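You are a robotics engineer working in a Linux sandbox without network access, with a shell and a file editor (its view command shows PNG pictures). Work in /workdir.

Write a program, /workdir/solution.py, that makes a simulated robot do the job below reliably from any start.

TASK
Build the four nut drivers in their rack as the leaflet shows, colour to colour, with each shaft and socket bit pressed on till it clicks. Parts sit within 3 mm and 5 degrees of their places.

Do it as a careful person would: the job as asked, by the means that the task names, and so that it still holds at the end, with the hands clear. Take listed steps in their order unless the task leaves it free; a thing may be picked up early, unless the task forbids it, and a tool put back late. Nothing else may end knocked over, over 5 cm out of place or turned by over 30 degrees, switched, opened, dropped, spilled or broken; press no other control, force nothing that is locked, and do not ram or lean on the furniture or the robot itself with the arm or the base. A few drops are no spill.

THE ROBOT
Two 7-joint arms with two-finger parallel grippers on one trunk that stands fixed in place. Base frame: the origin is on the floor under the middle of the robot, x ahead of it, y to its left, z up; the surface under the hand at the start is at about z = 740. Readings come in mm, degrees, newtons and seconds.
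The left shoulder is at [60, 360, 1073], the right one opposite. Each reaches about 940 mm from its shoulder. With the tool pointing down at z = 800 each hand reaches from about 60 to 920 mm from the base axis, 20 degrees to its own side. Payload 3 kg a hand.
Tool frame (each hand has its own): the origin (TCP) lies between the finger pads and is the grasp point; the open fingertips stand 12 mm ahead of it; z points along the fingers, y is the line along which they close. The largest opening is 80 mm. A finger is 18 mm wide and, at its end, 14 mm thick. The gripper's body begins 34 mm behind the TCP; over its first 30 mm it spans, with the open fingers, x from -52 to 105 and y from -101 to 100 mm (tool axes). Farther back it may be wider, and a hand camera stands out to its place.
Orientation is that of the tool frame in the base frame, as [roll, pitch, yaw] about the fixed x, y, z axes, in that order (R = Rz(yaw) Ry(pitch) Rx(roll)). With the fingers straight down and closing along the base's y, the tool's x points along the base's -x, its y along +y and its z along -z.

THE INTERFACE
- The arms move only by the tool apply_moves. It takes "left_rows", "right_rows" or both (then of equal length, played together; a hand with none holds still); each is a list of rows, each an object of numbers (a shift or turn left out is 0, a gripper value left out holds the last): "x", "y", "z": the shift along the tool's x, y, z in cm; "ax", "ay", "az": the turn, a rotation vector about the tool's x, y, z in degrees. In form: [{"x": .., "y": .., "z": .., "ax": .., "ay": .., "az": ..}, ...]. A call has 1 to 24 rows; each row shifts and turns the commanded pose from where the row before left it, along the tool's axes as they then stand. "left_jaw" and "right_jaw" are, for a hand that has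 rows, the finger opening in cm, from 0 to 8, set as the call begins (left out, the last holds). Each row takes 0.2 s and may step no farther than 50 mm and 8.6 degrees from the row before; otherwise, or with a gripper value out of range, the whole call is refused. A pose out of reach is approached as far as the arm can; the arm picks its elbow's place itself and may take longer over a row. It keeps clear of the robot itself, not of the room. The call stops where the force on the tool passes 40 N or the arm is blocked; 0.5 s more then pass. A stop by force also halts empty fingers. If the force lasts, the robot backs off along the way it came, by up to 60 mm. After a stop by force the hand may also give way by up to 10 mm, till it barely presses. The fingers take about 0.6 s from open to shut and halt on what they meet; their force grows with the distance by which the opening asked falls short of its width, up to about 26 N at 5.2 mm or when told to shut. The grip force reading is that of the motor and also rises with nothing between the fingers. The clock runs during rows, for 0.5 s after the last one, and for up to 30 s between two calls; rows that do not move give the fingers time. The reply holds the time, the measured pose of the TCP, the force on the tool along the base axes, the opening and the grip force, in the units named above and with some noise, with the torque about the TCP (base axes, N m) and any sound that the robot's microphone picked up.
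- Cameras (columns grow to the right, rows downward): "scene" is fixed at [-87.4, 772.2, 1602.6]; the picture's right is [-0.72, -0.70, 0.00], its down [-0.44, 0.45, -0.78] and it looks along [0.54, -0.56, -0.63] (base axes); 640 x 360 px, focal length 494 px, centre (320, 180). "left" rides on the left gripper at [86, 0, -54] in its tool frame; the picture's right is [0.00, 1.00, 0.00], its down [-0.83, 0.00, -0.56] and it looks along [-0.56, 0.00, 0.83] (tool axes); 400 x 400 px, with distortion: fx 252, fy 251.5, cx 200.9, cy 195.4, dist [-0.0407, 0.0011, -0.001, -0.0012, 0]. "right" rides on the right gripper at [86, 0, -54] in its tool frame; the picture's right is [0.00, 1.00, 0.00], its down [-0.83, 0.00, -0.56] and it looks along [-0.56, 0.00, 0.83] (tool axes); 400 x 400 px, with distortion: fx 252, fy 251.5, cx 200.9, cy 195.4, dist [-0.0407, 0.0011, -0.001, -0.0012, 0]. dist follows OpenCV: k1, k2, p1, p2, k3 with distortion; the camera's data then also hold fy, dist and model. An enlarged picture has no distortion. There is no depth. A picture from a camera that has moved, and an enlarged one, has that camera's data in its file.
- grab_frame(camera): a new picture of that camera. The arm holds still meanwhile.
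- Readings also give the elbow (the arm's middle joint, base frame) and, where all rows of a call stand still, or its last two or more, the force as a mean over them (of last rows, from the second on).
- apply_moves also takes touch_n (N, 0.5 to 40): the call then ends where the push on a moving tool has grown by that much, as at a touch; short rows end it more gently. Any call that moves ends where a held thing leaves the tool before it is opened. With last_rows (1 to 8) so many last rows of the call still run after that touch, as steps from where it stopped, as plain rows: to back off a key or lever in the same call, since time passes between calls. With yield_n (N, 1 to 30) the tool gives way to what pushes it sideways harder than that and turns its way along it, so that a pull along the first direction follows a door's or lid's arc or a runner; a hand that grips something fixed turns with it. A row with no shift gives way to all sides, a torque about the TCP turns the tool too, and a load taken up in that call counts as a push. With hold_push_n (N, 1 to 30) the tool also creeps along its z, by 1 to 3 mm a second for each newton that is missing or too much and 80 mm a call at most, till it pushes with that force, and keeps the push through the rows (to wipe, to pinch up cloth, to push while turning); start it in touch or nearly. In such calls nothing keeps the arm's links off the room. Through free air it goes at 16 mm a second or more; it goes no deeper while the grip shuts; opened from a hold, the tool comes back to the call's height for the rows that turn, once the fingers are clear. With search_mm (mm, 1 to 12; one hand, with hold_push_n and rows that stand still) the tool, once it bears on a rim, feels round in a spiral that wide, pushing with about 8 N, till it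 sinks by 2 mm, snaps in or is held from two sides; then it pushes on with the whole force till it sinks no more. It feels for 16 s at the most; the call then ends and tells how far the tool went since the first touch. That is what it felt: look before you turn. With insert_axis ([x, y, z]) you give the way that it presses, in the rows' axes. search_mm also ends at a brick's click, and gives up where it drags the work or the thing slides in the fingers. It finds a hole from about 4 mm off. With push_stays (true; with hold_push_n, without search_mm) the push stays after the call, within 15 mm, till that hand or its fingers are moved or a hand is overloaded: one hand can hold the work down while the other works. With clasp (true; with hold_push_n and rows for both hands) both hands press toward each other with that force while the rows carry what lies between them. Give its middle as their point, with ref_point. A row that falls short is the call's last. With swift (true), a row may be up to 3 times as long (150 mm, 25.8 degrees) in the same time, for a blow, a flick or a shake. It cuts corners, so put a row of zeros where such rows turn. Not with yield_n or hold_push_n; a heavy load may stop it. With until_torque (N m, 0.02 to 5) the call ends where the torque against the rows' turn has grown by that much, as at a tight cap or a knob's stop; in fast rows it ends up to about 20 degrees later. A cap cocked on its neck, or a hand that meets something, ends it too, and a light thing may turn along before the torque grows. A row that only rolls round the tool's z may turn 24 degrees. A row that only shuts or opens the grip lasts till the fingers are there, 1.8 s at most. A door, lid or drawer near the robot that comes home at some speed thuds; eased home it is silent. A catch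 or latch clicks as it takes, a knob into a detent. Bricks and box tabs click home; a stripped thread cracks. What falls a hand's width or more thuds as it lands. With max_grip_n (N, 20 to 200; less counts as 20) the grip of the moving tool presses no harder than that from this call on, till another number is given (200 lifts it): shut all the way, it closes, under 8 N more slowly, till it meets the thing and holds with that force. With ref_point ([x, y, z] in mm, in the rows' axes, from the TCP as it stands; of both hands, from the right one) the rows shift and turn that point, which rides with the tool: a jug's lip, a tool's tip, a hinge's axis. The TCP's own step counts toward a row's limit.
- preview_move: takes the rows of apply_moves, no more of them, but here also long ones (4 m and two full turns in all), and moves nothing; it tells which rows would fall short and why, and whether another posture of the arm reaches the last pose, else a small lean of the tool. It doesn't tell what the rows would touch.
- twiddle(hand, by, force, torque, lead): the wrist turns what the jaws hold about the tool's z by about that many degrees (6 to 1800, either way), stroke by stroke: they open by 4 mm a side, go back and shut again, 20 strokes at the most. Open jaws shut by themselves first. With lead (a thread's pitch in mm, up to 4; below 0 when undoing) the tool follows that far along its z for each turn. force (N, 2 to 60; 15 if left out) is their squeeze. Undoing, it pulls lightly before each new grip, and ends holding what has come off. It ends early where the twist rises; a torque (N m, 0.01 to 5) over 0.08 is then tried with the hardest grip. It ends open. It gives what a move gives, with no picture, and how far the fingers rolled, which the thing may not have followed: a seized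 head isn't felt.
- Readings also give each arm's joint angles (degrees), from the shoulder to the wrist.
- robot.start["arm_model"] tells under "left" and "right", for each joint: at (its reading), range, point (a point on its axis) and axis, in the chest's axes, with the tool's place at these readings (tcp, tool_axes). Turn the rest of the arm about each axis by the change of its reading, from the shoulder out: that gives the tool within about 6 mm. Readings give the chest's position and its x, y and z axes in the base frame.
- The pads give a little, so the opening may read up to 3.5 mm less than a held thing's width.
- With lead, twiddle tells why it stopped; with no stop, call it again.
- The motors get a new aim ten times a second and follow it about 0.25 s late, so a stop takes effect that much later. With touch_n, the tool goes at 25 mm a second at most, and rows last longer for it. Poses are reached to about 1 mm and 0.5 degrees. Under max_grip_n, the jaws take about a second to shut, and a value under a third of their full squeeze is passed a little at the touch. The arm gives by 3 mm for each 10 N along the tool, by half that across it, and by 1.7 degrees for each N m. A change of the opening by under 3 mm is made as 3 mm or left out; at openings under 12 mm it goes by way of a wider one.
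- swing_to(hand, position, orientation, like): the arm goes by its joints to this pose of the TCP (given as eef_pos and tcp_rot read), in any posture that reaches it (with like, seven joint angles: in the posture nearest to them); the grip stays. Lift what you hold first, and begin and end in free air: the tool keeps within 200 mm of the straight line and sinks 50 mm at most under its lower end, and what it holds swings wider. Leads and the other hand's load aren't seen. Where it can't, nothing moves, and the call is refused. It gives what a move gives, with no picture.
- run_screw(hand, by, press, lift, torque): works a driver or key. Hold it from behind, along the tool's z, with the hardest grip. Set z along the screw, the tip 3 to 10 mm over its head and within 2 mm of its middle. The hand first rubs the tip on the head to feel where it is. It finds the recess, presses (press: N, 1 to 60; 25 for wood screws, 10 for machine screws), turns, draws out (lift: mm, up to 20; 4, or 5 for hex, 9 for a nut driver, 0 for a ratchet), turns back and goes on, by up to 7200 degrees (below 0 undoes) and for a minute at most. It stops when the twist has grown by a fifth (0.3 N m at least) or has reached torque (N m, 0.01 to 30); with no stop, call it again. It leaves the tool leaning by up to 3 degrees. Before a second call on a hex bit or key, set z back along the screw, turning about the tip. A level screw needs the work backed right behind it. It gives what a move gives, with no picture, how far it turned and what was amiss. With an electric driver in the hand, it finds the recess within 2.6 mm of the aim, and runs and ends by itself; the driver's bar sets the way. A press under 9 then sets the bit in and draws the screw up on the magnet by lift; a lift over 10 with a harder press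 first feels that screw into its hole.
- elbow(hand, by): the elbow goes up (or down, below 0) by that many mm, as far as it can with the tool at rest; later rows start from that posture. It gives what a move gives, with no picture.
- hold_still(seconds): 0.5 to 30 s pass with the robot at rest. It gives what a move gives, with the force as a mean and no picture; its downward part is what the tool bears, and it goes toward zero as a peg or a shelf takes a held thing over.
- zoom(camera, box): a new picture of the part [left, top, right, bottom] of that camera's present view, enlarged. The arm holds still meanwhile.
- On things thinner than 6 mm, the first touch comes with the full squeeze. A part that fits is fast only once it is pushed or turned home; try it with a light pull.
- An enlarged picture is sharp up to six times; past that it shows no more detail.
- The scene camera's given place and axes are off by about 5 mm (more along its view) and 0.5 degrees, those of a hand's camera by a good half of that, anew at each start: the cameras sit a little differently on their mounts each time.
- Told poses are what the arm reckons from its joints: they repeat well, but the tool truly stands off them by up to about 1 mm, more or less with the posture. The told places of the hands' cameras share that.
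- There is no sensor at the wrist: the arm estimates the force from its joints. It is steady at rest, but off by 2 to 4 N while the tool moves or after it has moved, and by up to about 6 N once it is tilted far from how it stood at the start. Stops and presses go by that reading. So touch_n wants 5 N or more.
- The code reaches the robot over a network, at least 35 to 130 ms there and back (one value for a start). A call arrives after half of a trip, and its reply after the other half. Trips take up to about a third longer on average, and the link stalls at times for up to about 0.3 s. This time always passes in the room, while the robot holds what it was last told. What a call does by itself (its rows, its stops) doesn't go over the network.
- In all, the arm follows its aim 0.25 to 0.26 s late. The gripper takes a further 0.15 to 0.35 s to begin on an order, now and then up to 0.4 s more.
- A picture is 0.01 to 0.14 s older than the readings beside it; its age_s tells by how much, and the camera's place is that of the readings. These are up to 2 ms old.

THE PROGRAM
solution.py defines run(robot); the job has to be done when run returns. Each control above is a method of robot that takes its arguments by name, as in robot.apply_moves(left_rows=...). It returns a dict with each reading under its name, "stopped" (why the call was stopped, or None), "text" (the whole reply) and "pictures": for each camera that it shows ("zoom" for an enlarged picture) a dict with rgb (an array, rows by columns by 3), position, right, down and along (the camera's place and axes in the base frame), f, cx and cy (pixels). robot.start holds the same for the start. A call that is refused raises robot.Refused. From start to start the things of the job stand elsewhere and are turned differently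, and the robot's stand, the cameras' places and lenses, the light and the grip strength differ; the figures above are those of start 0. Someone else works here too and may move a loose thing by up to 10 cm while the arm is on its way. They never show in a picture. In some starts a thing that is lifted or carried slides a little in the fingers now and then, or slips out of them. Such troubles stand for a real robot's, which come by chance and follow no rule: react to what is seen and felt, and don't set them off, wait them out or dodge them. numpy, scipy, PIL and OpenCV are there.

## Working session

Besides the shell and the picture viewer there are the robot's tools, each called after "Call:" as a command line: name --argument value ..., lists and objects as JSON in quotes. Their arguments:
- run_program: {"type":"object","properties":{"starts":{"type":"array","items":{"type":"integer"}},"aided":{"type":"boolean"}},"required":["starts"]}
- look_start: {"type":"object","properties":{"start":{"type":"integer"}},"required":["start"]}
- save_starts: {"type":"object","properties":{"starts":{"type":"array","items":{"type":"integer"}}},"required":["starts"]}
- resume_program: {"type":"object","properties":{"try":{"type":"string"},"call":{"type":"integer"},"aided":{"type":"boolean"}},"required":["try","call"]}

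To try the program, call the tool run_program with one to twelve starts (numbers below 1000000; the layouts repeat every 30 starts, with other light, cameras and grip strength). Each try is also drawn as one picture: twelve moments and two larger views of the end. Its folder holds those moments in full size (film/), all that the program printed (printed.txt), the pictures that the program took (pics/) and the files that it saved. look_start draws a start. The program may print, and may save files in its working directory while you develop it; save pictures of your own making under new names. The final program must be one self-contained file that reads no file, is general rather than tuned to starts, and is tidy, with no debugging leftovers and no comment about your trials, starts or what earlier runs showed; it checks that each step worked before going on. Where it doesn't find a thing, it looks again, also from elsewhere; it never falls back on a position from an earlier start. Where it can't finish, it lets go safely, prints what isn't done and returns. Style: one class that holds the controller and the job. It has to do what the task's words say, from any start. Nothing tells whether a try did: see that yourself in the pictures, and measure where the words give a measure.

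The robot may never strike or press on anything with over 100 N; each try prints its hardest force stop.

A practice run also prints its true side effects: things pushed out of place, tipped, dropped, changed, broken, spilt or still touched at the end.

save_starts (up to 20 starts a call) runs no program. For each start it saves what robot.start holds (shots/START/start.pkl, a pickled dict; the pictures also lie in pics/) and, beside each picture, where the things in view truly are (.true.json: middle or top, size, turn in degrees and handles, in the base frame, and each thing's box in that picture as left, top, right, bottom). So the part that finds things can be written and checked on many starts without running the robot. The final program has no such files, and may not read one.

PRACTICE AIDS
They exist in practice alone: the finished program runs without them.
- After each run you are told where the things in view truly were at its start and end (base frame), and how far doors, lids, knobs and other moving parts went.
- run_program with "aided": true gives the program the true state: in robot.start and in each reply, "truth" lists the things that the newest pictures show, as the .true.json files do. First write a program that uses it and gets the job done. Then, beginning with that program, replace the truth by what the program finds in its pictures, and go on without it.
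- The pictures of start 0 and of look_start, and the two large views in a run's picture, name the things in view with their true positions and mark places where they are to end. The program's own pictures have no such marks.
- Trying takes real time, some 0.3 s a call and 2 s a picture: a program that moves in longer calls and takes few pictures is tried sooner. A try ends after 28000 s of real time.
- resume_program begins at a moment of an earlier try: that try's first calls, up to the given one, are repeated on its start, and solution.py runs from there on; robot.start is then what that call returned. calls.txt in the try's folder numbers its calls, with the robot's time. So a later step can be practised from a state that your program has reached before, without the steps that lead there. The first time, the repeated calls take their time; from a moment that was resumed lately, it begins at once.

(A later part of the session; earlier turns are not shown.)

Call:
run_program --starts '[43,54,31,32,34,35,38,39,42,49,58,51]' --aided true

```text
start 43: the program ran to its end; ended at 1198 s after 807 calls; force stops 0; side effects: none; picture: runs/027_start43/film.png
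truly, at the start (base frame, mm): red driver handle middle [580.0, -345.0, 762.0], turned -90.0 degrees; yellow driver handle middle [580.0, 140.0, 762.0], turned -90.0 degrees; green driver handle middle [580.0, -280.0, 762.0], turned -90.0 degrees; blue driver handle middle [580.0, 205.0, 762.0], turned -90.0 degrees; red driver shaft middle [470.0, 90.0, 800.0], turned -90.0 degrees; red socket bit middle [462.0, -374.0, 755.0], turned -11.0 degrees; yellow driver shaft middle [470.0, -10.0, 800.0], turned -90.0 degrees; yellow socket bit middle [713.0, -71.0, 747.0], turned 39.0 degrees; green driver shaft middle [470.0, 140.0, 800.0], turned -90.0 degrees; green socket bit middle [488.0, -303.0, 757.0], turned 11.0 degrees; blue driver shaft middle [470.0, 40.0, 800.0], turned -90.0 degrees; blue socket bit middle [485.0, -91.0, 758.0], turned 175.0 degrees; driver rack middle [595.0, -70.0, 772.0], turned -90.0 degrees; driver board middle [550.0, -70.0, 762.0], turned -90.0 degrees; nut driver leaflet middle [823.0, -77.0, 873.0], turned -93.0 degrees
truly, at the end (base frame, mm): red driver handle middle [595.0, 26.0, 808.0], turned -148.0 degrees; yellow driver handle middle [595.0, -38.0, 808.0], turned -54.0 degrees; green driver handle middle [595.0, -102.0, 808.0], turned -21.0 degrees; blue driver handle middle [595.0, -166.0, 808.0], turned -115.0 degrees; red driver shaft middle [595.0, 26.0, 870.0], turned -8.0 degrees; red socket bit middle [595.0, 26.0, 923.0], turned 85.0 degrees; yellow driver shaft middle [595.0, -38.0, 870.0], turned -58.0 degrees; yellow socket bit middle [595.0, -38.0, 923.0], turned 40.0 degrees; green driver shaft middle [595.0, -102.0, 870.0], turned -53.0 degrees; green socket bit middle [595.0, -102.0, 923.0], turned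 -48.0 degrees; blue driver shaft middle [595.0, -166.0, 870.0], turned -116.0 degrees; blue socket bit middle [595.0, -166.0, 923.0], turned -121.0 degrees
 t 1198.0 cpu 113.666098083

start 54: the program ran to its end; ended at 1164 s after 746 calls; force stops 0; side effects: none; picture: runs/027_start54/film.png
truly, at the start (base frame, mm): red driver handle middle [480.0, -195.0, 762.0], turned -90.0 degrees; yellow driver handle middle [480.0, 290.0, 762.0], turned -90.0 degrees; green driver handle middle [480.0, -130.0, 762.0], turned -90.0 degrees; blue driver handle middle [480.0, 355.0, 762.0], turned -90.0 degrees; red driver shaft middle [370.0, 240.0, 800.0], turned -90.0 degrees; red socket bit middle [484.0, -243.0, 752.0], turned -89.0 degrees; yellow driver shaft middle [370.0, 140.0, 800.0], turned -90.0 degrees; yellow socket bit middle [566.0, -80.0, 756.0], turned 10.0 degrees; green driver shaft middle [370.0, 290.0, 800.0], turned -90.0 degrees; green socket bit middle [338.0, 280.0, 757.0], turned 55.0 degrees; blue driver shaft middle [370.0, 190.0, 800.0], turned -90.0 degrees; blue socket bit middle [344.0, 81.0, 758.0], turned -72.0 degrees; driver rack middle [495.0, 80.0, 772.0], turned -90.0 degrees; driver board middle [450.0, 80.0, 762.0], turned -90.0 degrees; nut driver leaflet middle [764.0, 115.0, 873.0], turned -90.0 degrees
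truly, at the end (base frame, mm): red driver handle middle [495.0, 176.0, 808.0], turned -29.0 degrees; yellow driver handle middle [495.0, 113.0, 808.0], turned 61.0 degrees; green driver handle middle [495.0, 49.0, 808.0], turned -23.0 degrees; blue driver handle middle [495.0, -15.0, 808.0], turned 75.0 degrees; red driver shaft middle [495.0, 176.0, 870.0], turned 76.0 degrees; red socket bit middle [495.0, 176.0, 923.0], turned -96.0 degrees; yellow driver shaft middle [495.0, 113.0, 870.0], turned 75.0 degrees; yellow socket bit middle [495.0, 113.0, 923.0], turned -6.0 degrees; green driver shaft middle [495.0, 49.0, 870.0], turned -148.0 degrees; green socket bit middle [495.0, 48.0, 923.0], turned 131.0 degrees; blue driver shaft middle [495.0, -15.0, 870.0], turned -39.0 degrees; blue socket bit middle [495.0, -15.0, 923.0], turned -130.0 degrees; new gear middle [590.0, -650.0, 767.0], turned -90.0 degrees
 t 1164.3 cpu 131.691453279

start 31: the program ran to its end; ended at 1000 s after 675 calls; force stops 0; side effects: none; picture: runs/027_start31/film.png
truly, at the start (base frame, mm): red driver handle middle [630.0, -245.0, 762.0], turned -90.0 degrees; yellow driver handle middle [630.0, 240.0, 762.0], turned -90.0 degrees; green driver handle middle [630.0, -180.0, 762.0], turned -90.0 degrees; blue driver handle middle [630.0, 305.0, 762.0], turned -90.0 degrees; red driver shaft middle [520.0, 190.0, 800.0], turned -90.0 degrees; red socket bit middle [556.0, 118.0, 755.0], turned -76.0 degrees; yellow driver shaft middle [520.0, 90.0, 800.0], turned -90.0 degrees; yellow socket bit middle [567.0, -50.0, 756.0], turned 138.0 degrees; green driver shaft middle [520.0, 240.0, 800.0], turned -90.0 degrees; green socket bit middle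 [466.0, 243.0, 748.0], turned 105.0 degrees; blue driver shaft middle [520.0, 140.0, 800.0], turned -90.0 degrees; blue socket bit middle [705.0, -175.0, 758.0], turned -51.0 degrees; driver rack middle [645.0, 30.0, 772.0], turned -90.0 degrees; driver board middle [600.0, 30.0, 762.0], turned -90.0 degrees; nut driver leaflet middle [884.0, 83.0, 873.0], turned -95.0 degrees; yellow t-shirt middle [873.0, -421.0, 772.0], its own corners (two of the hem, then the upper outer ends) [[794.0, -425.0, 741.0], [866.0, -417.0, 741.0], [922.0, -519.0, 741.0], [818.0, -344.0, 741.0]], the middle of its top edge [957.0, -443.0, 745.0], 20% lying open
truly, at the end (base frame, mm): red driver handle middle [648.0, 125.0, 808.0], turned -24.0 degrees; yellow driver handle middle [647.0, 61.0, 808.0], turned -116.0 degrees; green driver handle middle [647.0, -3.0, 808.0], turned -18.0 degrees; blue driver handle middle [647.0, -66.0, 808.0], turned -118.0 degrees; red driver shaft middle [648.0, 125.0, 870.0], turned -61.0 degrees; red socket bit middle [648.0, 125.0, 923.0], turned -52.0 degrees; yellow driver shaft middle [647.0, 61.0, 870.0], turned -63.0 degrees; yellow socket bit middle [647.0, 61.0, 923.0], turned -54.0 degrees; green driver shaft middle [647.0, -3.0, 870.0], turned -33.0 degrees; green socket bit middle [647.0, -3.0, 923.0], turned -25.0 degrees; blue driver shaft middle [647.0, -66.0, 870.0], turned -131.0 degrees; blue socket bit middle [647.0, -66.0, 923.0], turned -123.0 degrees
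 t 1000.0 cpu 119.887840466

start 32: the program ran to its end; ended at 1024 s after 670 calls; force stops 0; side effects: none; picture: runs/027_start32/film.png
truly, at the start (base frame, mm): red driver handle middle [480.0, -245.0, 762.0], turned -90.0 degrees; yellow driver handle middle [480.0, 240.0, 762.0], turned -90.0 degrees; green driver handle middle [480.0, -180.0, 762.0], turned -90.0 degrees; blue driver handle middle [480.0, 305.0, 762.0], turned -90.0 degrees; red driver shaft middle [370.0, 190.0, 800.0], turned -90.0 degrees; red socket bit middle [445.0, 201.0, 755.0], turned -30.0 degrees; yellow driver shaft middle [370.0, 90.0, 800.0], turned -90.0 degrees; yellow socket bit middle [560.0, 32.0, 756.0], turned 116.0 degrees; green driver shaft middle [370.0, 240.0, 800.0], turned -90.0 degrees; green socket bit middle [300.0, 163.0, 748.0], turned -59.0 degrees; blue driver shaft middle [370.0, 140.0, 800.0], turned -90.0 degrees; blue socket bit middle [411.0, 189.0, 758.0], turned 30.0 degrees; driver rack middle [495.0, 30.0, 772.0], turned -90.0 degrees; nut driver leaflet middle [753.0, 94.0, 873.0], turned -77.0 degrees; yellow t-shirt middle [723.0, -421.0, 772.0], its own corners (two of the hem, then the upper outer ends) [[644.0, -425.0, 741.0], [716.0, -417.0, 741.0], [772.0, -519.0, 741.0], [668.0, -344.0, 741.0]], the middle of its top edge [807.0, -443.0, 745.0], 20% lying open; driver board middle [450.0, 30.0, 762.0], turned -90.0 degrees
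truly, at the end (base frame, mm): red driver handle middle [496.0, 126.0, 808.0], turned 150.0 degrees; yellow driver handle middle [496.0, 62.0, 808.0], turned 63.0 degrees; green driver handle middle [496.0, -2.0, 808.0], turned -29.0 degrees; blue driver handle middle [496.0, -66.0, 808.0], turned -119.0 degrees; red driver shaft middle [496.0, 126.0, 870.0], turned 74.0 degrees; red socket bit middle [496.0, 126.0, 923.0], turned 167.0 degrees; yellow driver shaft middle [496.0, 62.0, 870.0], turned 79.0 degrees; yellow socket bit middle [496.0, 62.0, 923.0], turned -96.0 degrees; green driver shaft middle [496.0, -2.0, 870.0], turned 58.0 degrees; green socket bit middle [496.0, -2.0, 923.0], turned 66.0 degrees; blue driver shaft middle [496.0, -66.0, 870.0], turned -41.0 degrees; blue socket bit middle [496.0, -66.0, 923.0], turned 133.0 degrees; new gear middle [590.0, -700.0, 767.0], turned -90.0 degrees
 t 1024.0 cpu 126.361072368

start 34: the program ran to its end; ended at 1005 s after 666 calls; force stops 0; side effects: none; picture: runs/027_start34/film.png
truly, at the start (base frame, mm): red driver handle middle [480.0, -245.0, 762.0], turned -90.0 degrees; yellow driver handle middle [480.0, 240.0, 762.0], turned -90.0 degrees; green driver handle middle [480.0, -180.0, 762.0], turned -90.0 degrees; blue driver handle middle [480.0, 305.0, 762.0], turned -90.0 degrees; red driver shaft middle [370.0, 190.0, 800.0], turned -90.0 degrees; red socket bit middle [540.0, 198.0, 755.0], turned 5.0 degrees; yellow driver shaft middle [370.0, 90.0, 800.0], turned -90.0 degrees; yellow socket bit middle [347.0, -249.0, 756.0], turned 13.0 degrees; green driver shaft middle [370.0, 240.0, 800.0], turned -90.0 degrees; green socket bit middle [373.0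, -212.0, 757.0], turned 68.0 degrees; blue driver shaft middle [370.0, 140.0, 800.0], turned -90.0 degrees; blue socket bit middle [373.0, 54.0, 758.0], turned 168.0 degrees; driver rack middle [495.0, 30.0, 772.0], turned -90.0 degrees; driver board middle [450.0, 30.0, 762.0], turned -90.0 degrees; nut driver leaflet middle [758.0, 90.0, 873.0], turned -75.0 degrees; yellow t-shirt middle [723.0, -421.0, 772.0], its own corners (two of the hem, then the upper outer ends) [[644.0, -425.0, 741.0], [716.0, -417.0, 741.0], [772.0, -519.0, 741.0], [668.0, -344.0, 741.0]], the middle of its top edge [807.0, -443.0, 745.0], 20% lying open
truly, at the end (base frame, mm): red driver handle middle [496.0, 127.0, 808.0], turned -18.0 degrees; yellow driver handle middle [496.0, 62.0, 808.0], turned 60.0 degrees; green driver handle middle [494.0, -2.0, 808.0], turned 150.0 degrees; blue driver handle middle [495.0, -66.0, 808.0], turned 65.0 degrees; red driver shaft middle [496.0, 127.0, 870.0], turned 96.0 degrees; red socket bit middle [496.0, 127.0, 923.0], turned -167.0 degrees; yellow driver shaft middle [496.0, 62.0, 870.0], turned 75.0 degrees; yellow socket bit middle [496.0, 62.0, 923.0], turned 171.0 degrees; green driver shaft middle [494.0, -2.0, 870.0], turned 59.0 degrees; green socket bit middle [495.0, -2.0, 924.0], turned 151.0 degrees; blue driver shaft middle [495.0, -66.0, 870.0], turned -26.0 degrees; blue socket bit middle [495.0, -66.0, 923.0], turned 62.0 degrees; new gear middle [590.0, -700.0, 767.0], turned -90.0 degrees
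 t 1005.0 cpu 109.03486224

start 35: the program ran to its end; ended at 925 s after 602 calls; force stops 0; side effects: none; picture: runs/027_start35/film.png
truly, at the start (base frame, mm): red driver handle middle [580.0, -395.0, 762.0], turned -90.0 degrees; yellow driver handle middle [580.0, 90.0, 762.0], turned -90.0 degrees; green driver handle middle [580.0, -330.0, 762.0], turned -90.0 degrees; blue driver handle middle [580.0, 155.0, 762.0], turned -90.0 degrees; red driver shaft middle [470.0, 40.0, 800.0], turned -90.0 degrees; red socket bit middle [394.0, -172.0, 746.0], turned -147.0 degrees; yellow driver shaft middle [470.0, -60.0, 800.0], turned -90.0 degrees; yellow socket bit middle [495.0, -447.0, 751.0], turned -90.0 degrees; green driver shaft middle [470.0, 90.0, 800.0], turned -90.0 degrees; green socket bit middle [436.0, -194.0, 757.0], turned 92.0 degrees; blue driver shaft middle [470.0, -10.0, 800.0], turned -90.0 degrees; blue socket bit middle [447.0, -350.0, 758.0], turned 23.0 degrees; driver board middle [550.0, -120.0, 762.0], turned -90.0 degrees; driver rack middle [595.0, -120.0, 772.0], turned -90.0 degrees; nut driver leaflet middle [850.0, -7.0, 873.0], turned -71.0 degrees
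truly, at the end (base frame, mm): red driver handle middle [596.0, -24.0, 808.0], turned -9.0 degrees; yellow driver handle middle [595.0, -88.0, 808.0], turned -116.0 degrees; green driver handle middle [596.0, -152.0, 808.0], turned 159.0 degrees; blue driver handle middle [596.0, -216.0, 808.0], turned -95.0 degrees; red driver shaft middle [596.0, -24.0, 870.0], turned -26.0 degrees; red socket bit middle [596.0, -24.0, 923.0], turned -118.0 degrees; yellow driver shaft middle [595.0, -88.0, 870.0], turned -147.0 degrees; yellow socket bit middle [595.0, -88.0, 923.0], turned 128.0 degrees; green driver shaft middle [596.0, -152.0, 870.0], turned -47.0 degrees; green socket bit middle [596.0, -152.0, 923.0], turned -130.0 degrees; blue driver shaft middle [596.0, -216.0, 870.0], turned -4.0 degrees; blue socket bit middle [596.0, -216.0, 923.0], turned -176.0 degrees
 t 924.8 cpu 86.660239645

start 38: the program ran to its end; ended at 994 s after 668 calls; force stops 0; side effects: none; picture: runs/027_start38/film.png
truly, at the start (base frame, mm): red driver handle middle [480.0, -345.0, 762.0], turned -90.0 degrees; yellow driver handle middle [480.0, 140.0, 762.0], turned -90.0 degrees; green driver handle middle [480.0, -280.0, 762.0], turned -90.0 degrees; blue driver handle middle [480.0, 205.0, 762.0], turned -90.0 degrees; red driver shaft middle [370.0, 90.0, 800.0], turned -90.0 degrees; red socket bit middle [417.0, -96.0, 755.0], turned -71.0 degrees; yellow driver shaft middle [370.0, -10.0, 800.0], turned -90.0 degrees; yellow socket bit middle [557.0, -297.0, 756.0], turned -155.0 degrees; green driver shaft middle [370.0, 140.0, 800.0], turned -90.0 degrees; green socket bit middle [376.0, -201.0, 757.0], turned -24.0 degrees; blue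 driver shaft middle [370.0, 40.0, 800.0], turned -90.0 degrees; blue socket bit middle [275.0, -202.0, 749.0], turned -30.0 degrees; nut driver leaflet middle [696.0, 26.0, 873.0], turned -91.0 degrees; driver rack middle [495.0, -70.0, 772.0], turned -90.0 degrees; driver board middle [450.0, -70.0, 762.0], turned -90.0 degrees; yellow t-shirt middle [723.0, -521.0, 772.0], its own corners (two of the hem, then the upper outer ends) [[644.0, -525.0, 741.0], [716.0, -517.0, 741.0], [772.0, -619.0, 741.0], [668.0, -444.0, 741.0]], the middle of its top edge [807.0, -543.0, 745.0], 20% lying open
truly, at the end (base frame, mm): red driver handle middle [496.0, 25.0, 808.0], turned 9.0 degrees; yellow driver handle middle [496.0, -38.0, 808.0], turned 1.0 degrees; green driver handle middle [496.0, -102.0, 808.0], turned 152.0 degrees; blue driver handle middle [496.0, -166.0, 808.0], turned 72.0 degrees; red driver shaft middle [496.0, 25.0, 870.0], turned 161.0 degrees; red socket bit middle [496.0, 25.0, 923.0], turned -11.0 degrees; yellow driver shaft middle [496.0, -38.0, 870.0], turned -103.0 degrees; yellow socket bit middle [496.0, -38.0, 923.0], turned -94.0 degrees; green driver shaft middle [496.0, -102.0, 870.0], turned 79.0 degrees; green socket bit middle [496.0, -102.0, 923.0], turned 177.0 degrees; blue driver shaft middle [496.0, -166.0, 870.0], turned -131.0 degrees; blue socket bit middle [496.0, -166.0, 923.0], turned 147.0 degrees; new gear middle [590.0, -800.0, 767.0], turned -90.0 degrees; yellow t-shirt middle [723.0, -521.0, 772.0], its own corners (two of the hem, then the upper outer ends) [[644.0, -525.0, 741.0], [716.0, -517.0, 741.0], [772.0, -619.0, 741.0], [668.0, -444.0, 741.0]], the middle of its top edge [807.0, -543.0, 745.0], 20%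 lying open
 t 993.8 cpu 104.334543423

start 39: the program ran to its end; ended at 1020 s after 653 calls; force stops 0; side effects: none; picture: runs/027_start39/film.png
truly, at the start (base frame, mm): red driver handle middle [630.0, -395.0, 762.0], turned -90.0 degrees; yellow driver handle middle [630.0, 90.0, 762.0], turned -90.0 degrees; green driver handle middle [630.0, -330.0, 762.0], turned -90.0 degrees; blue driver handle middle [630.0, 155.0, 762.0], turned -90.0 degrees; red driver shaft middle [520.0, 40.0, 800.0], turned -90.0 degrees; red socket bit middle [581.0, -232.0, 755.0], turned -136.0 degrees; yellow driver shaft middle [520.0, -60.0, 800.0], turned -90.0 degrees; yellow socket bit middle [711.0, -386.0, 756.0], turned 127.0 degrees; green driver shaft middle [520.0, 90.0, 800.0], turned -90.0 degrees; green socket bit middle [452.0, -2.0, 748.0], turned 137.0 degrees; blue driver shaft middle [520.0, -10.0, 800.0], turned -90.0 degrees; blue socket bit middle [775.0, -408.0, 749.0], turned -163.0 degrees; driver rack middle [645.0, -120.0, 772.0], turned -90.0 degrees; driver board middle [600.0, -120.0, 762.0], turned -90.0 degrees
truly, at the end (base frame, mm): red driver handle middle [645.0, -23.0, 808.0], turned -10.0 degrees; yellow driver handle middle [646.0, -88.0, 808.0], turned -46.0 degrees; green driver handle middle [646.0, -152.0, 808.0], turned -27.0 degrees; blue driver handle middle [646.0, -216.0, 808.0], turned 59.0 degrees; red driver shaft middle [645.0, -23.0, 870.0], turned -30.0 degrees; red socket bit middle [645.0, -23.0, 923.0], turned -112.0 degrees; yellow driver shaft middle [646.0, -88.0, 870.0], turned -45.0 degrees; yellow socket bit middle [646.0, -88.0, 923.0], turned -37.0 degrees; green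 driver shaft middle [646.0, -152.0, 870.0], turned -68.0 degrees; green socket bit middle [646.0, -152.0, 923.0], turned 119.0 degrees; blue driver shaft middle [646.0, -216.0, 870.0], turned -45.0 degrees; blue socket bit middle [646.0, -216.0, 923.0], turned 131.0 degrees
 t 1019.7 cpu 155.000261266

start 42: the program ran to its end; ended at 983 s after 635 calls; force stops 0; side effects: none; picture: runs/027_start42/film.png
truly, at the start (base frame, mm): red driver handle middle [630.0, -295.0, 762.0], turned -90.0 degrees; yellow driver handle middle [630.0, 190.0, 762.0], turned -90.0 degrees; green driver handle middle [630.0, -230.0, 762.0], turned -90.0 degrees; blue driver handle middle [630.0, 255.0, 762.0], turned -90.0 degrees; red driver shaft middle [520.0, 140.0, 800.0], turned -90.0 degrees; red socket bit middle [715.0, -5.0, 755.0], turned 103.0 degrees; yellow driver shaft middle [520.0, 40.0, 800.0], turned -90.0 degrees; yellow socket bit middle [550.0, -179.0, 756.0], turned 152.0 degrees; green driver shaft middle [520.0, 190.0, 800.0], turned -90.0 degrees; green socket bit middle [533.0, -136.0, 757.0], turned -58.0 degrees; blue driver shaft middle [520.0, 90.0, 800.0], turned -90.0 degrees; blue socket bit middle [547.0, -100.0, 758.0], turned 55.0 degrees; driver rack middle [645.0, -20.0, 772.0], turned -90.0 degrees; driver board middle [600.0, -20.0, 762.0], turned -90.0 degrees
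truly, at the end (base frame, mm): red driver handle middle [645.0, 76.0, 808.0], turned 155.0 degrees; yellow driver handle middle [646.0, 12.0, 808.0], turned -112.0 degrees; green driver handle middle [645.0, -52.0, 808.0], turned 154.0 degrees; blue driver handle middle [646.0, -116.0, 808.0], turned -119.0 degrees; red driver shaft middle [645.0, 76.0, 870.0], turned -60.0 degrees; red socket bit middle [645.0, 76.0, 923.0], turned -52.0 degrees; yellow driver shaft middle [646.0, 12.0, 870.0], turned -58.0 degrees; yellow socket bit middle [646.0, 12.0, 923.0], turned -52.0 degrees; green driver shaft middle [646.0, -52.0, 870.0], turned -67.0 degrees; green socket bit middle [646.0, -52.0, 923.0], turned -59.0 degrees; blue driver shaft middle [646.0, -116.0, 870.0], turned -132.0 degrees; blue socket bit middle [646.0, -116.0, 923.0], turned -124.0 degrees
 t 983.1 cpu 87.228416421

start 49: the program ran to its end; ended at 984 s after 646 calls; force stops 0; side effects: none; picture: runs/027_start49/film.png
truly, at the start (base frame, mm): red driver handle middle [530.0, -395.0, 762.0], turned -90.0 degrees; yellow driver handle middle [530.0, 90.0, 762.0], turned -90.0 degrees; green driver handle middle [530.0, -330.0, 762.0], turned -90.0 degrees; blue driver handle middle [530.0, 155.0, 762.0], turned -90.0 degrees; red driver shaft middle [420.0, 40.0, 800.0], turned -90.0 degrees; red socket bit middle [418.0, -91.0, 755.0], turned 161.0 degrees; yellow driver shaft middle [420.0, -60.0, 800.0], turned -90.0 degrees; yellow socket bit middle [371.0, -242.0, 752.0], turned -168.0 degrees; green driver shaft middle [420.0, 90.0, 800.0], turned -90.0 degrees; green socket bit middle [614.0, 37.0, 757.0], turned -164.0 degrees; blue driver shaft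 middle [420.0, -10.0, 800.0], turned -90.0 degrees; blue socket bit middle [612.0, -100.0, 758.0], turned 143.0 degrees; driver rack middle [545.0, -120.0, 772.0], turned -90.0 degrees; driver board middle [500.0, -120.0, 762.0], turned -90.0 degrees; nut driver leaflet middle [820.0, -92.0, 873.0], turned -86.0 degrees
truly, at the end (base frame, mm): red driver handle middle [545.0, -25.0, 808.0], turned 159.0 degrees; yellow driver handle middle [545.0, -89.0, 808.0], turned 63.0 degrees; green driver handle middle [545.0, -152.0, 808.0], turned 152.0 degrees; blue driver handle middle [545.0, -217.0, 808.0], turned -94.0 degrees; red driver shaft middle [545.0, -25.0, 870.0], turned -59.0 degrees; red socket bit middle [545.0, -25.0, 923.0], turned -141.0 degrees; yellow driver shaft middle [545.0, -89.0, 870.0], turned -151.0 degrees; yellow socket bit middle [545.0, -89.0, 923.0], turned -143.0 degrees; green driver shaft middle [545.0, -152.0, 870.0], turned -61.0 degrees; green socket bit middle [545.0, -152.0, 923.0], turned -147.0 degrees; blue driver shaft middle [545.0, -217.0, 870.0], turned 20.0 degrees; blue socket bit middle [545.0, -217.0, 923.0], turned 105.0 degrees
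 t 984.3 cpu 106.834445946

start 58: the program ran to its end; ended at 981 s after 677 calls; force stops 0; side effects: none; picture: runs/027_start58/film.png
truly, at the start (base frame, mm): red driver handle middle [480.0, -245.0, 762.0], turned -90.0 degrees; yellow driver handle middle [480.0, 240.0, 762.0], turned -90.0 degrees; green driver handle middle [480.0, -180.0, 762.0], turned -90.0 degrees; blue driver handle middle [480.0, 305.0, 762.0], turned -90.0 degrees; red driver shaft middle [370.0, 190.0, 800.0], turned -90.0 degrees; red socket bit middle [536.0, -336.0, 746.0], turned -57.0 degrees; yellow driver shaft middle [370.0, 90.0, 800.0], turned -90.0 degrees; yellow socket bit middle [398.0, -303.0, 747.0], turned 46.0 degrees; green driver shaft middle [370.0, 240.0, 800.0], turned -90.0 degrees; green socket bit middle [401.0, -52.0, 757.0], turned -19.0 degrees; blue driver shaft middle [370.0, 140.0, 800.0], turned -90.0 degrees; blue socket bit middle [610.0, -291.0, 749.0], turned 136.0 degrees; driver rack middle [495.0, 30.0, 772.0], turned -90.0 degrees; nut driver leaflet middle [771.0, 31.0, 873.0], turned -100.0 degrees; driver board middle [450.0, 30.0, 762.0], turned -90.0 degrees; yellow t-shirt middle [723.0, -420.0, 772.0], its own corners (two of the hem, then the upper outer ends) [[644.0, -425.0, 741.0], [716.0, -416.0, 741.0], [772.0, -519.0, 741.0], [668.0, -344.0, 741.0]], the middle of its top edge [807.0, -443.0, 745.0], 20% lying open
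truly, at the end (base frame, mm): red driver handle middle [495.0, 126.0, 808.0], turned 24.0 degrees; yellow driver handle middle [496.0, 63.0, 808.0], turned 62.0 degrees; green driver handle middle [495.0, -2.0, 808.0], turned -119.0 degrees; blue driver handle middle [495.0, -66.0, 808.0], turned 91.0 degrees; red driver shaft middle [495.0, 126.0, 870.0], turned 84.0 degrees; red socket bit middle [495.0, 126.0, 923.0], turned 178.0 degrees; yellow driver shaft middle [496.0, 63.0, 870.0], turned 83.0 degrees; yellow socket bit middle [496.0, 63.0, 923.0], turned 91.0 degrees; green driver shaft middle [495.0, -2.0, 870.0], turned 75.0 degrees; green socket bit middle [495.0, -2.0, 923.0], turned -96.0 degrees; blue driver shaft middle [495.0, -66.0, 870.0], turned 27.0 degrees; blue socket bit middle [495.0, -66.0, 923.0], turned -54.0 degrees; new gear middle [590.0, -700.0, 767.0], turned -90.0 degrees
 t 981.2 cpu 84.894593839

start 51: the program ran to its end; ended at 1040 s after 685 calls; force stops 0; side effects: none; picture: runs/027_start51/film.png
truly, at the start (base frame, mm): red driver handle middle [480.0, -345.0, 762.0], turned -90.0 degrees; yellow driver handle middle [480.0, 140.0, 762.0], turned -90.0 degrees; green driver handle middle [480.0, -280.0, 762.0], turned -90.0 degrees; blue driver handle middle [480.0, 205.0, 762.0], turned -90.0 degrees; red driver shaft middle [370.0, 90.0, 800.0], turned -90.0 degrees; red socket bit middle [289.0, 73.0, 746.0], turned 151.0 degrees; yellow driver shaft middle [370.0, -10.0, 800.0], turned -90.0 degrees; yellow socket bit middle [290.0, -160.0, 747.0], turned 48.0 degrees; green driver shaft middle [370.0, 140.0, 800.0], turned -90.0 degrees; green socket bit middle [410.0, -32.0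, 757.0], turned -87.0 degrees; blue driver shaft middle [370.0, 40.0, 800.0], turned -90.0 degrees; blue socket bit middle [461.0, -234.0, 758.0], turned 168.0 degrees; nut driver leaflet middle [703.0, 58.0, 873.0], turned -92.0 degrees; driver rack middle [495.0, -70.0, 772.0], turned -90.0 degrees; driver board middle [450.0, -70.0, 762.0], turned -90.0 degrees
truly, at the end (base frame, mm): red driver handle middle [495.0, 26.0, 808.0], turned -30.0 degrees; yellow driver handle middle [495.0, -38.0, 808.0], turned -120.0 degrees; green driver handle middle [495.0, -103.0, 808.0], turned 151.0 degrees; blue driver handle middle [496.0, -166.0, 808.0], turned 84.0 degrees; red driver shaft middle [495.0, 26.0, 870.0], turned 75.0 degrees; red socket bit middle [495.0, 26.0, 923.0], turned -104.0 degrees; yellow driver shaft middle [495.0, -38.0, 870.0], turned -164.0 degrees; yellow socket bit middle [495.0, -38.0, 923.0], turned -166.0 degrees; green driver shaft middle [495.0, -103.0, 870.0], turned 77.0 degrees; green socket bit middle [495.0, -102.0, 923.0], turned 171.0 degrees; blue driver shaft middle [496.0, -166.0, 870.0], turned -72.0 degrees; blue socket bit middle [496.0, -166.0, 923.0], turned -164.0 degrees; new gear middle [590.0, -800.0, 767.0], turned -90.0 degrees; yellow t-shirt middle [723.0, -521.0, 772.0], its own corners (two of the hem, then the upper outer ends) [[644.0, -525.0, 741.0], [716.0, -517.0, 741.0], [772.0, -619.0, 741.0], [668.0, -444.0, 741.0]], the middle of its top edge [807.0, -543.0, 745.0], 20% lying open
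 t 1039.6 cpu 140.710215785
```

```bash
cd /workdir && python sm.py 27 | head -80; wc -l src/*.py
```

```text
== 027_start31 t 1000.0 cpu 119.887840466
#381 yb put down; #453 gb put down; #526 rb put down; #601 bb put down
== 027_start32 t 1024.0 cpu 126.361072368
#424 gb put down; #507 rb put down; #564 bb build it is not where it was; #591 bb put down
== 027_start34 t 1005.0 cpu 109.03486224
#486 rb touched+; #489 rb build the fingers met something; #518 rb put down; #591 bb put down
== 027_start35 t 924.8 cpu 86.660239645

== 027_start38 t 993.8 cpu 104.334543423
#63 yh build it slipped out of the fingers; #449 gb put down; #524 rb put down
== 027_start39 t 1019.7 cpu 155.000261266
#304 gs build the left hand was stopped: the arm fell short; #381 yb put down; #501 rb put down; #574 bb put down
== 027_start42 t 983.1 cpu 87.228416421
#56 gb put down; #77 rb put down; #565 bb put down
== 027_start43 t 1198.0 cpu 113.666098083
#64 yb put down; #168 rh build it slipped out of the fingers; #468 gb put down; #484 gb build it slipped out of the fingers; #587 rb build the left hand was stopped: the arm fell short; #621 rb build it does not go in; #628 rb put down; #634 rb build it is not where it was; #711 bb put down; #727 bb build it slipped out of the fingers
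== 027_start49 t 984.3 cpu 106.834445946
#63 bb put down; #189 rh touched; #507 rb put down
== 027_start51 t 1039.6 cpu 140.710215785
#75 bb put down; #415 yb put down; #490 gb put down
== 027_start54 t 1164.3 cpu 131.691453279
#209 bh build it slipped out of the fingers; #402 yb build it slipped out of the fingers; #424 yb put down; #527 gb build it does not show between the fingers+++; #561 gb put down; #567 gb build it is not where it was; #688 gb build it slipped out of the fingers
== 027_start58 t 981.2 cpu 84.894593839
#133 gh no way; #133 gh build the left hand has no clear way; #164 rh build it slipped out of the fingers; #512 rb put down; #585 bb put down
  200 src/a_geom.py
  368 src/b_vision.py
   56 src/c_arm.py
  201 src/d_base.py
  134 src/e_room.py
  266 src/f_find.py
  512 src/g_job.py
 1737 total
```

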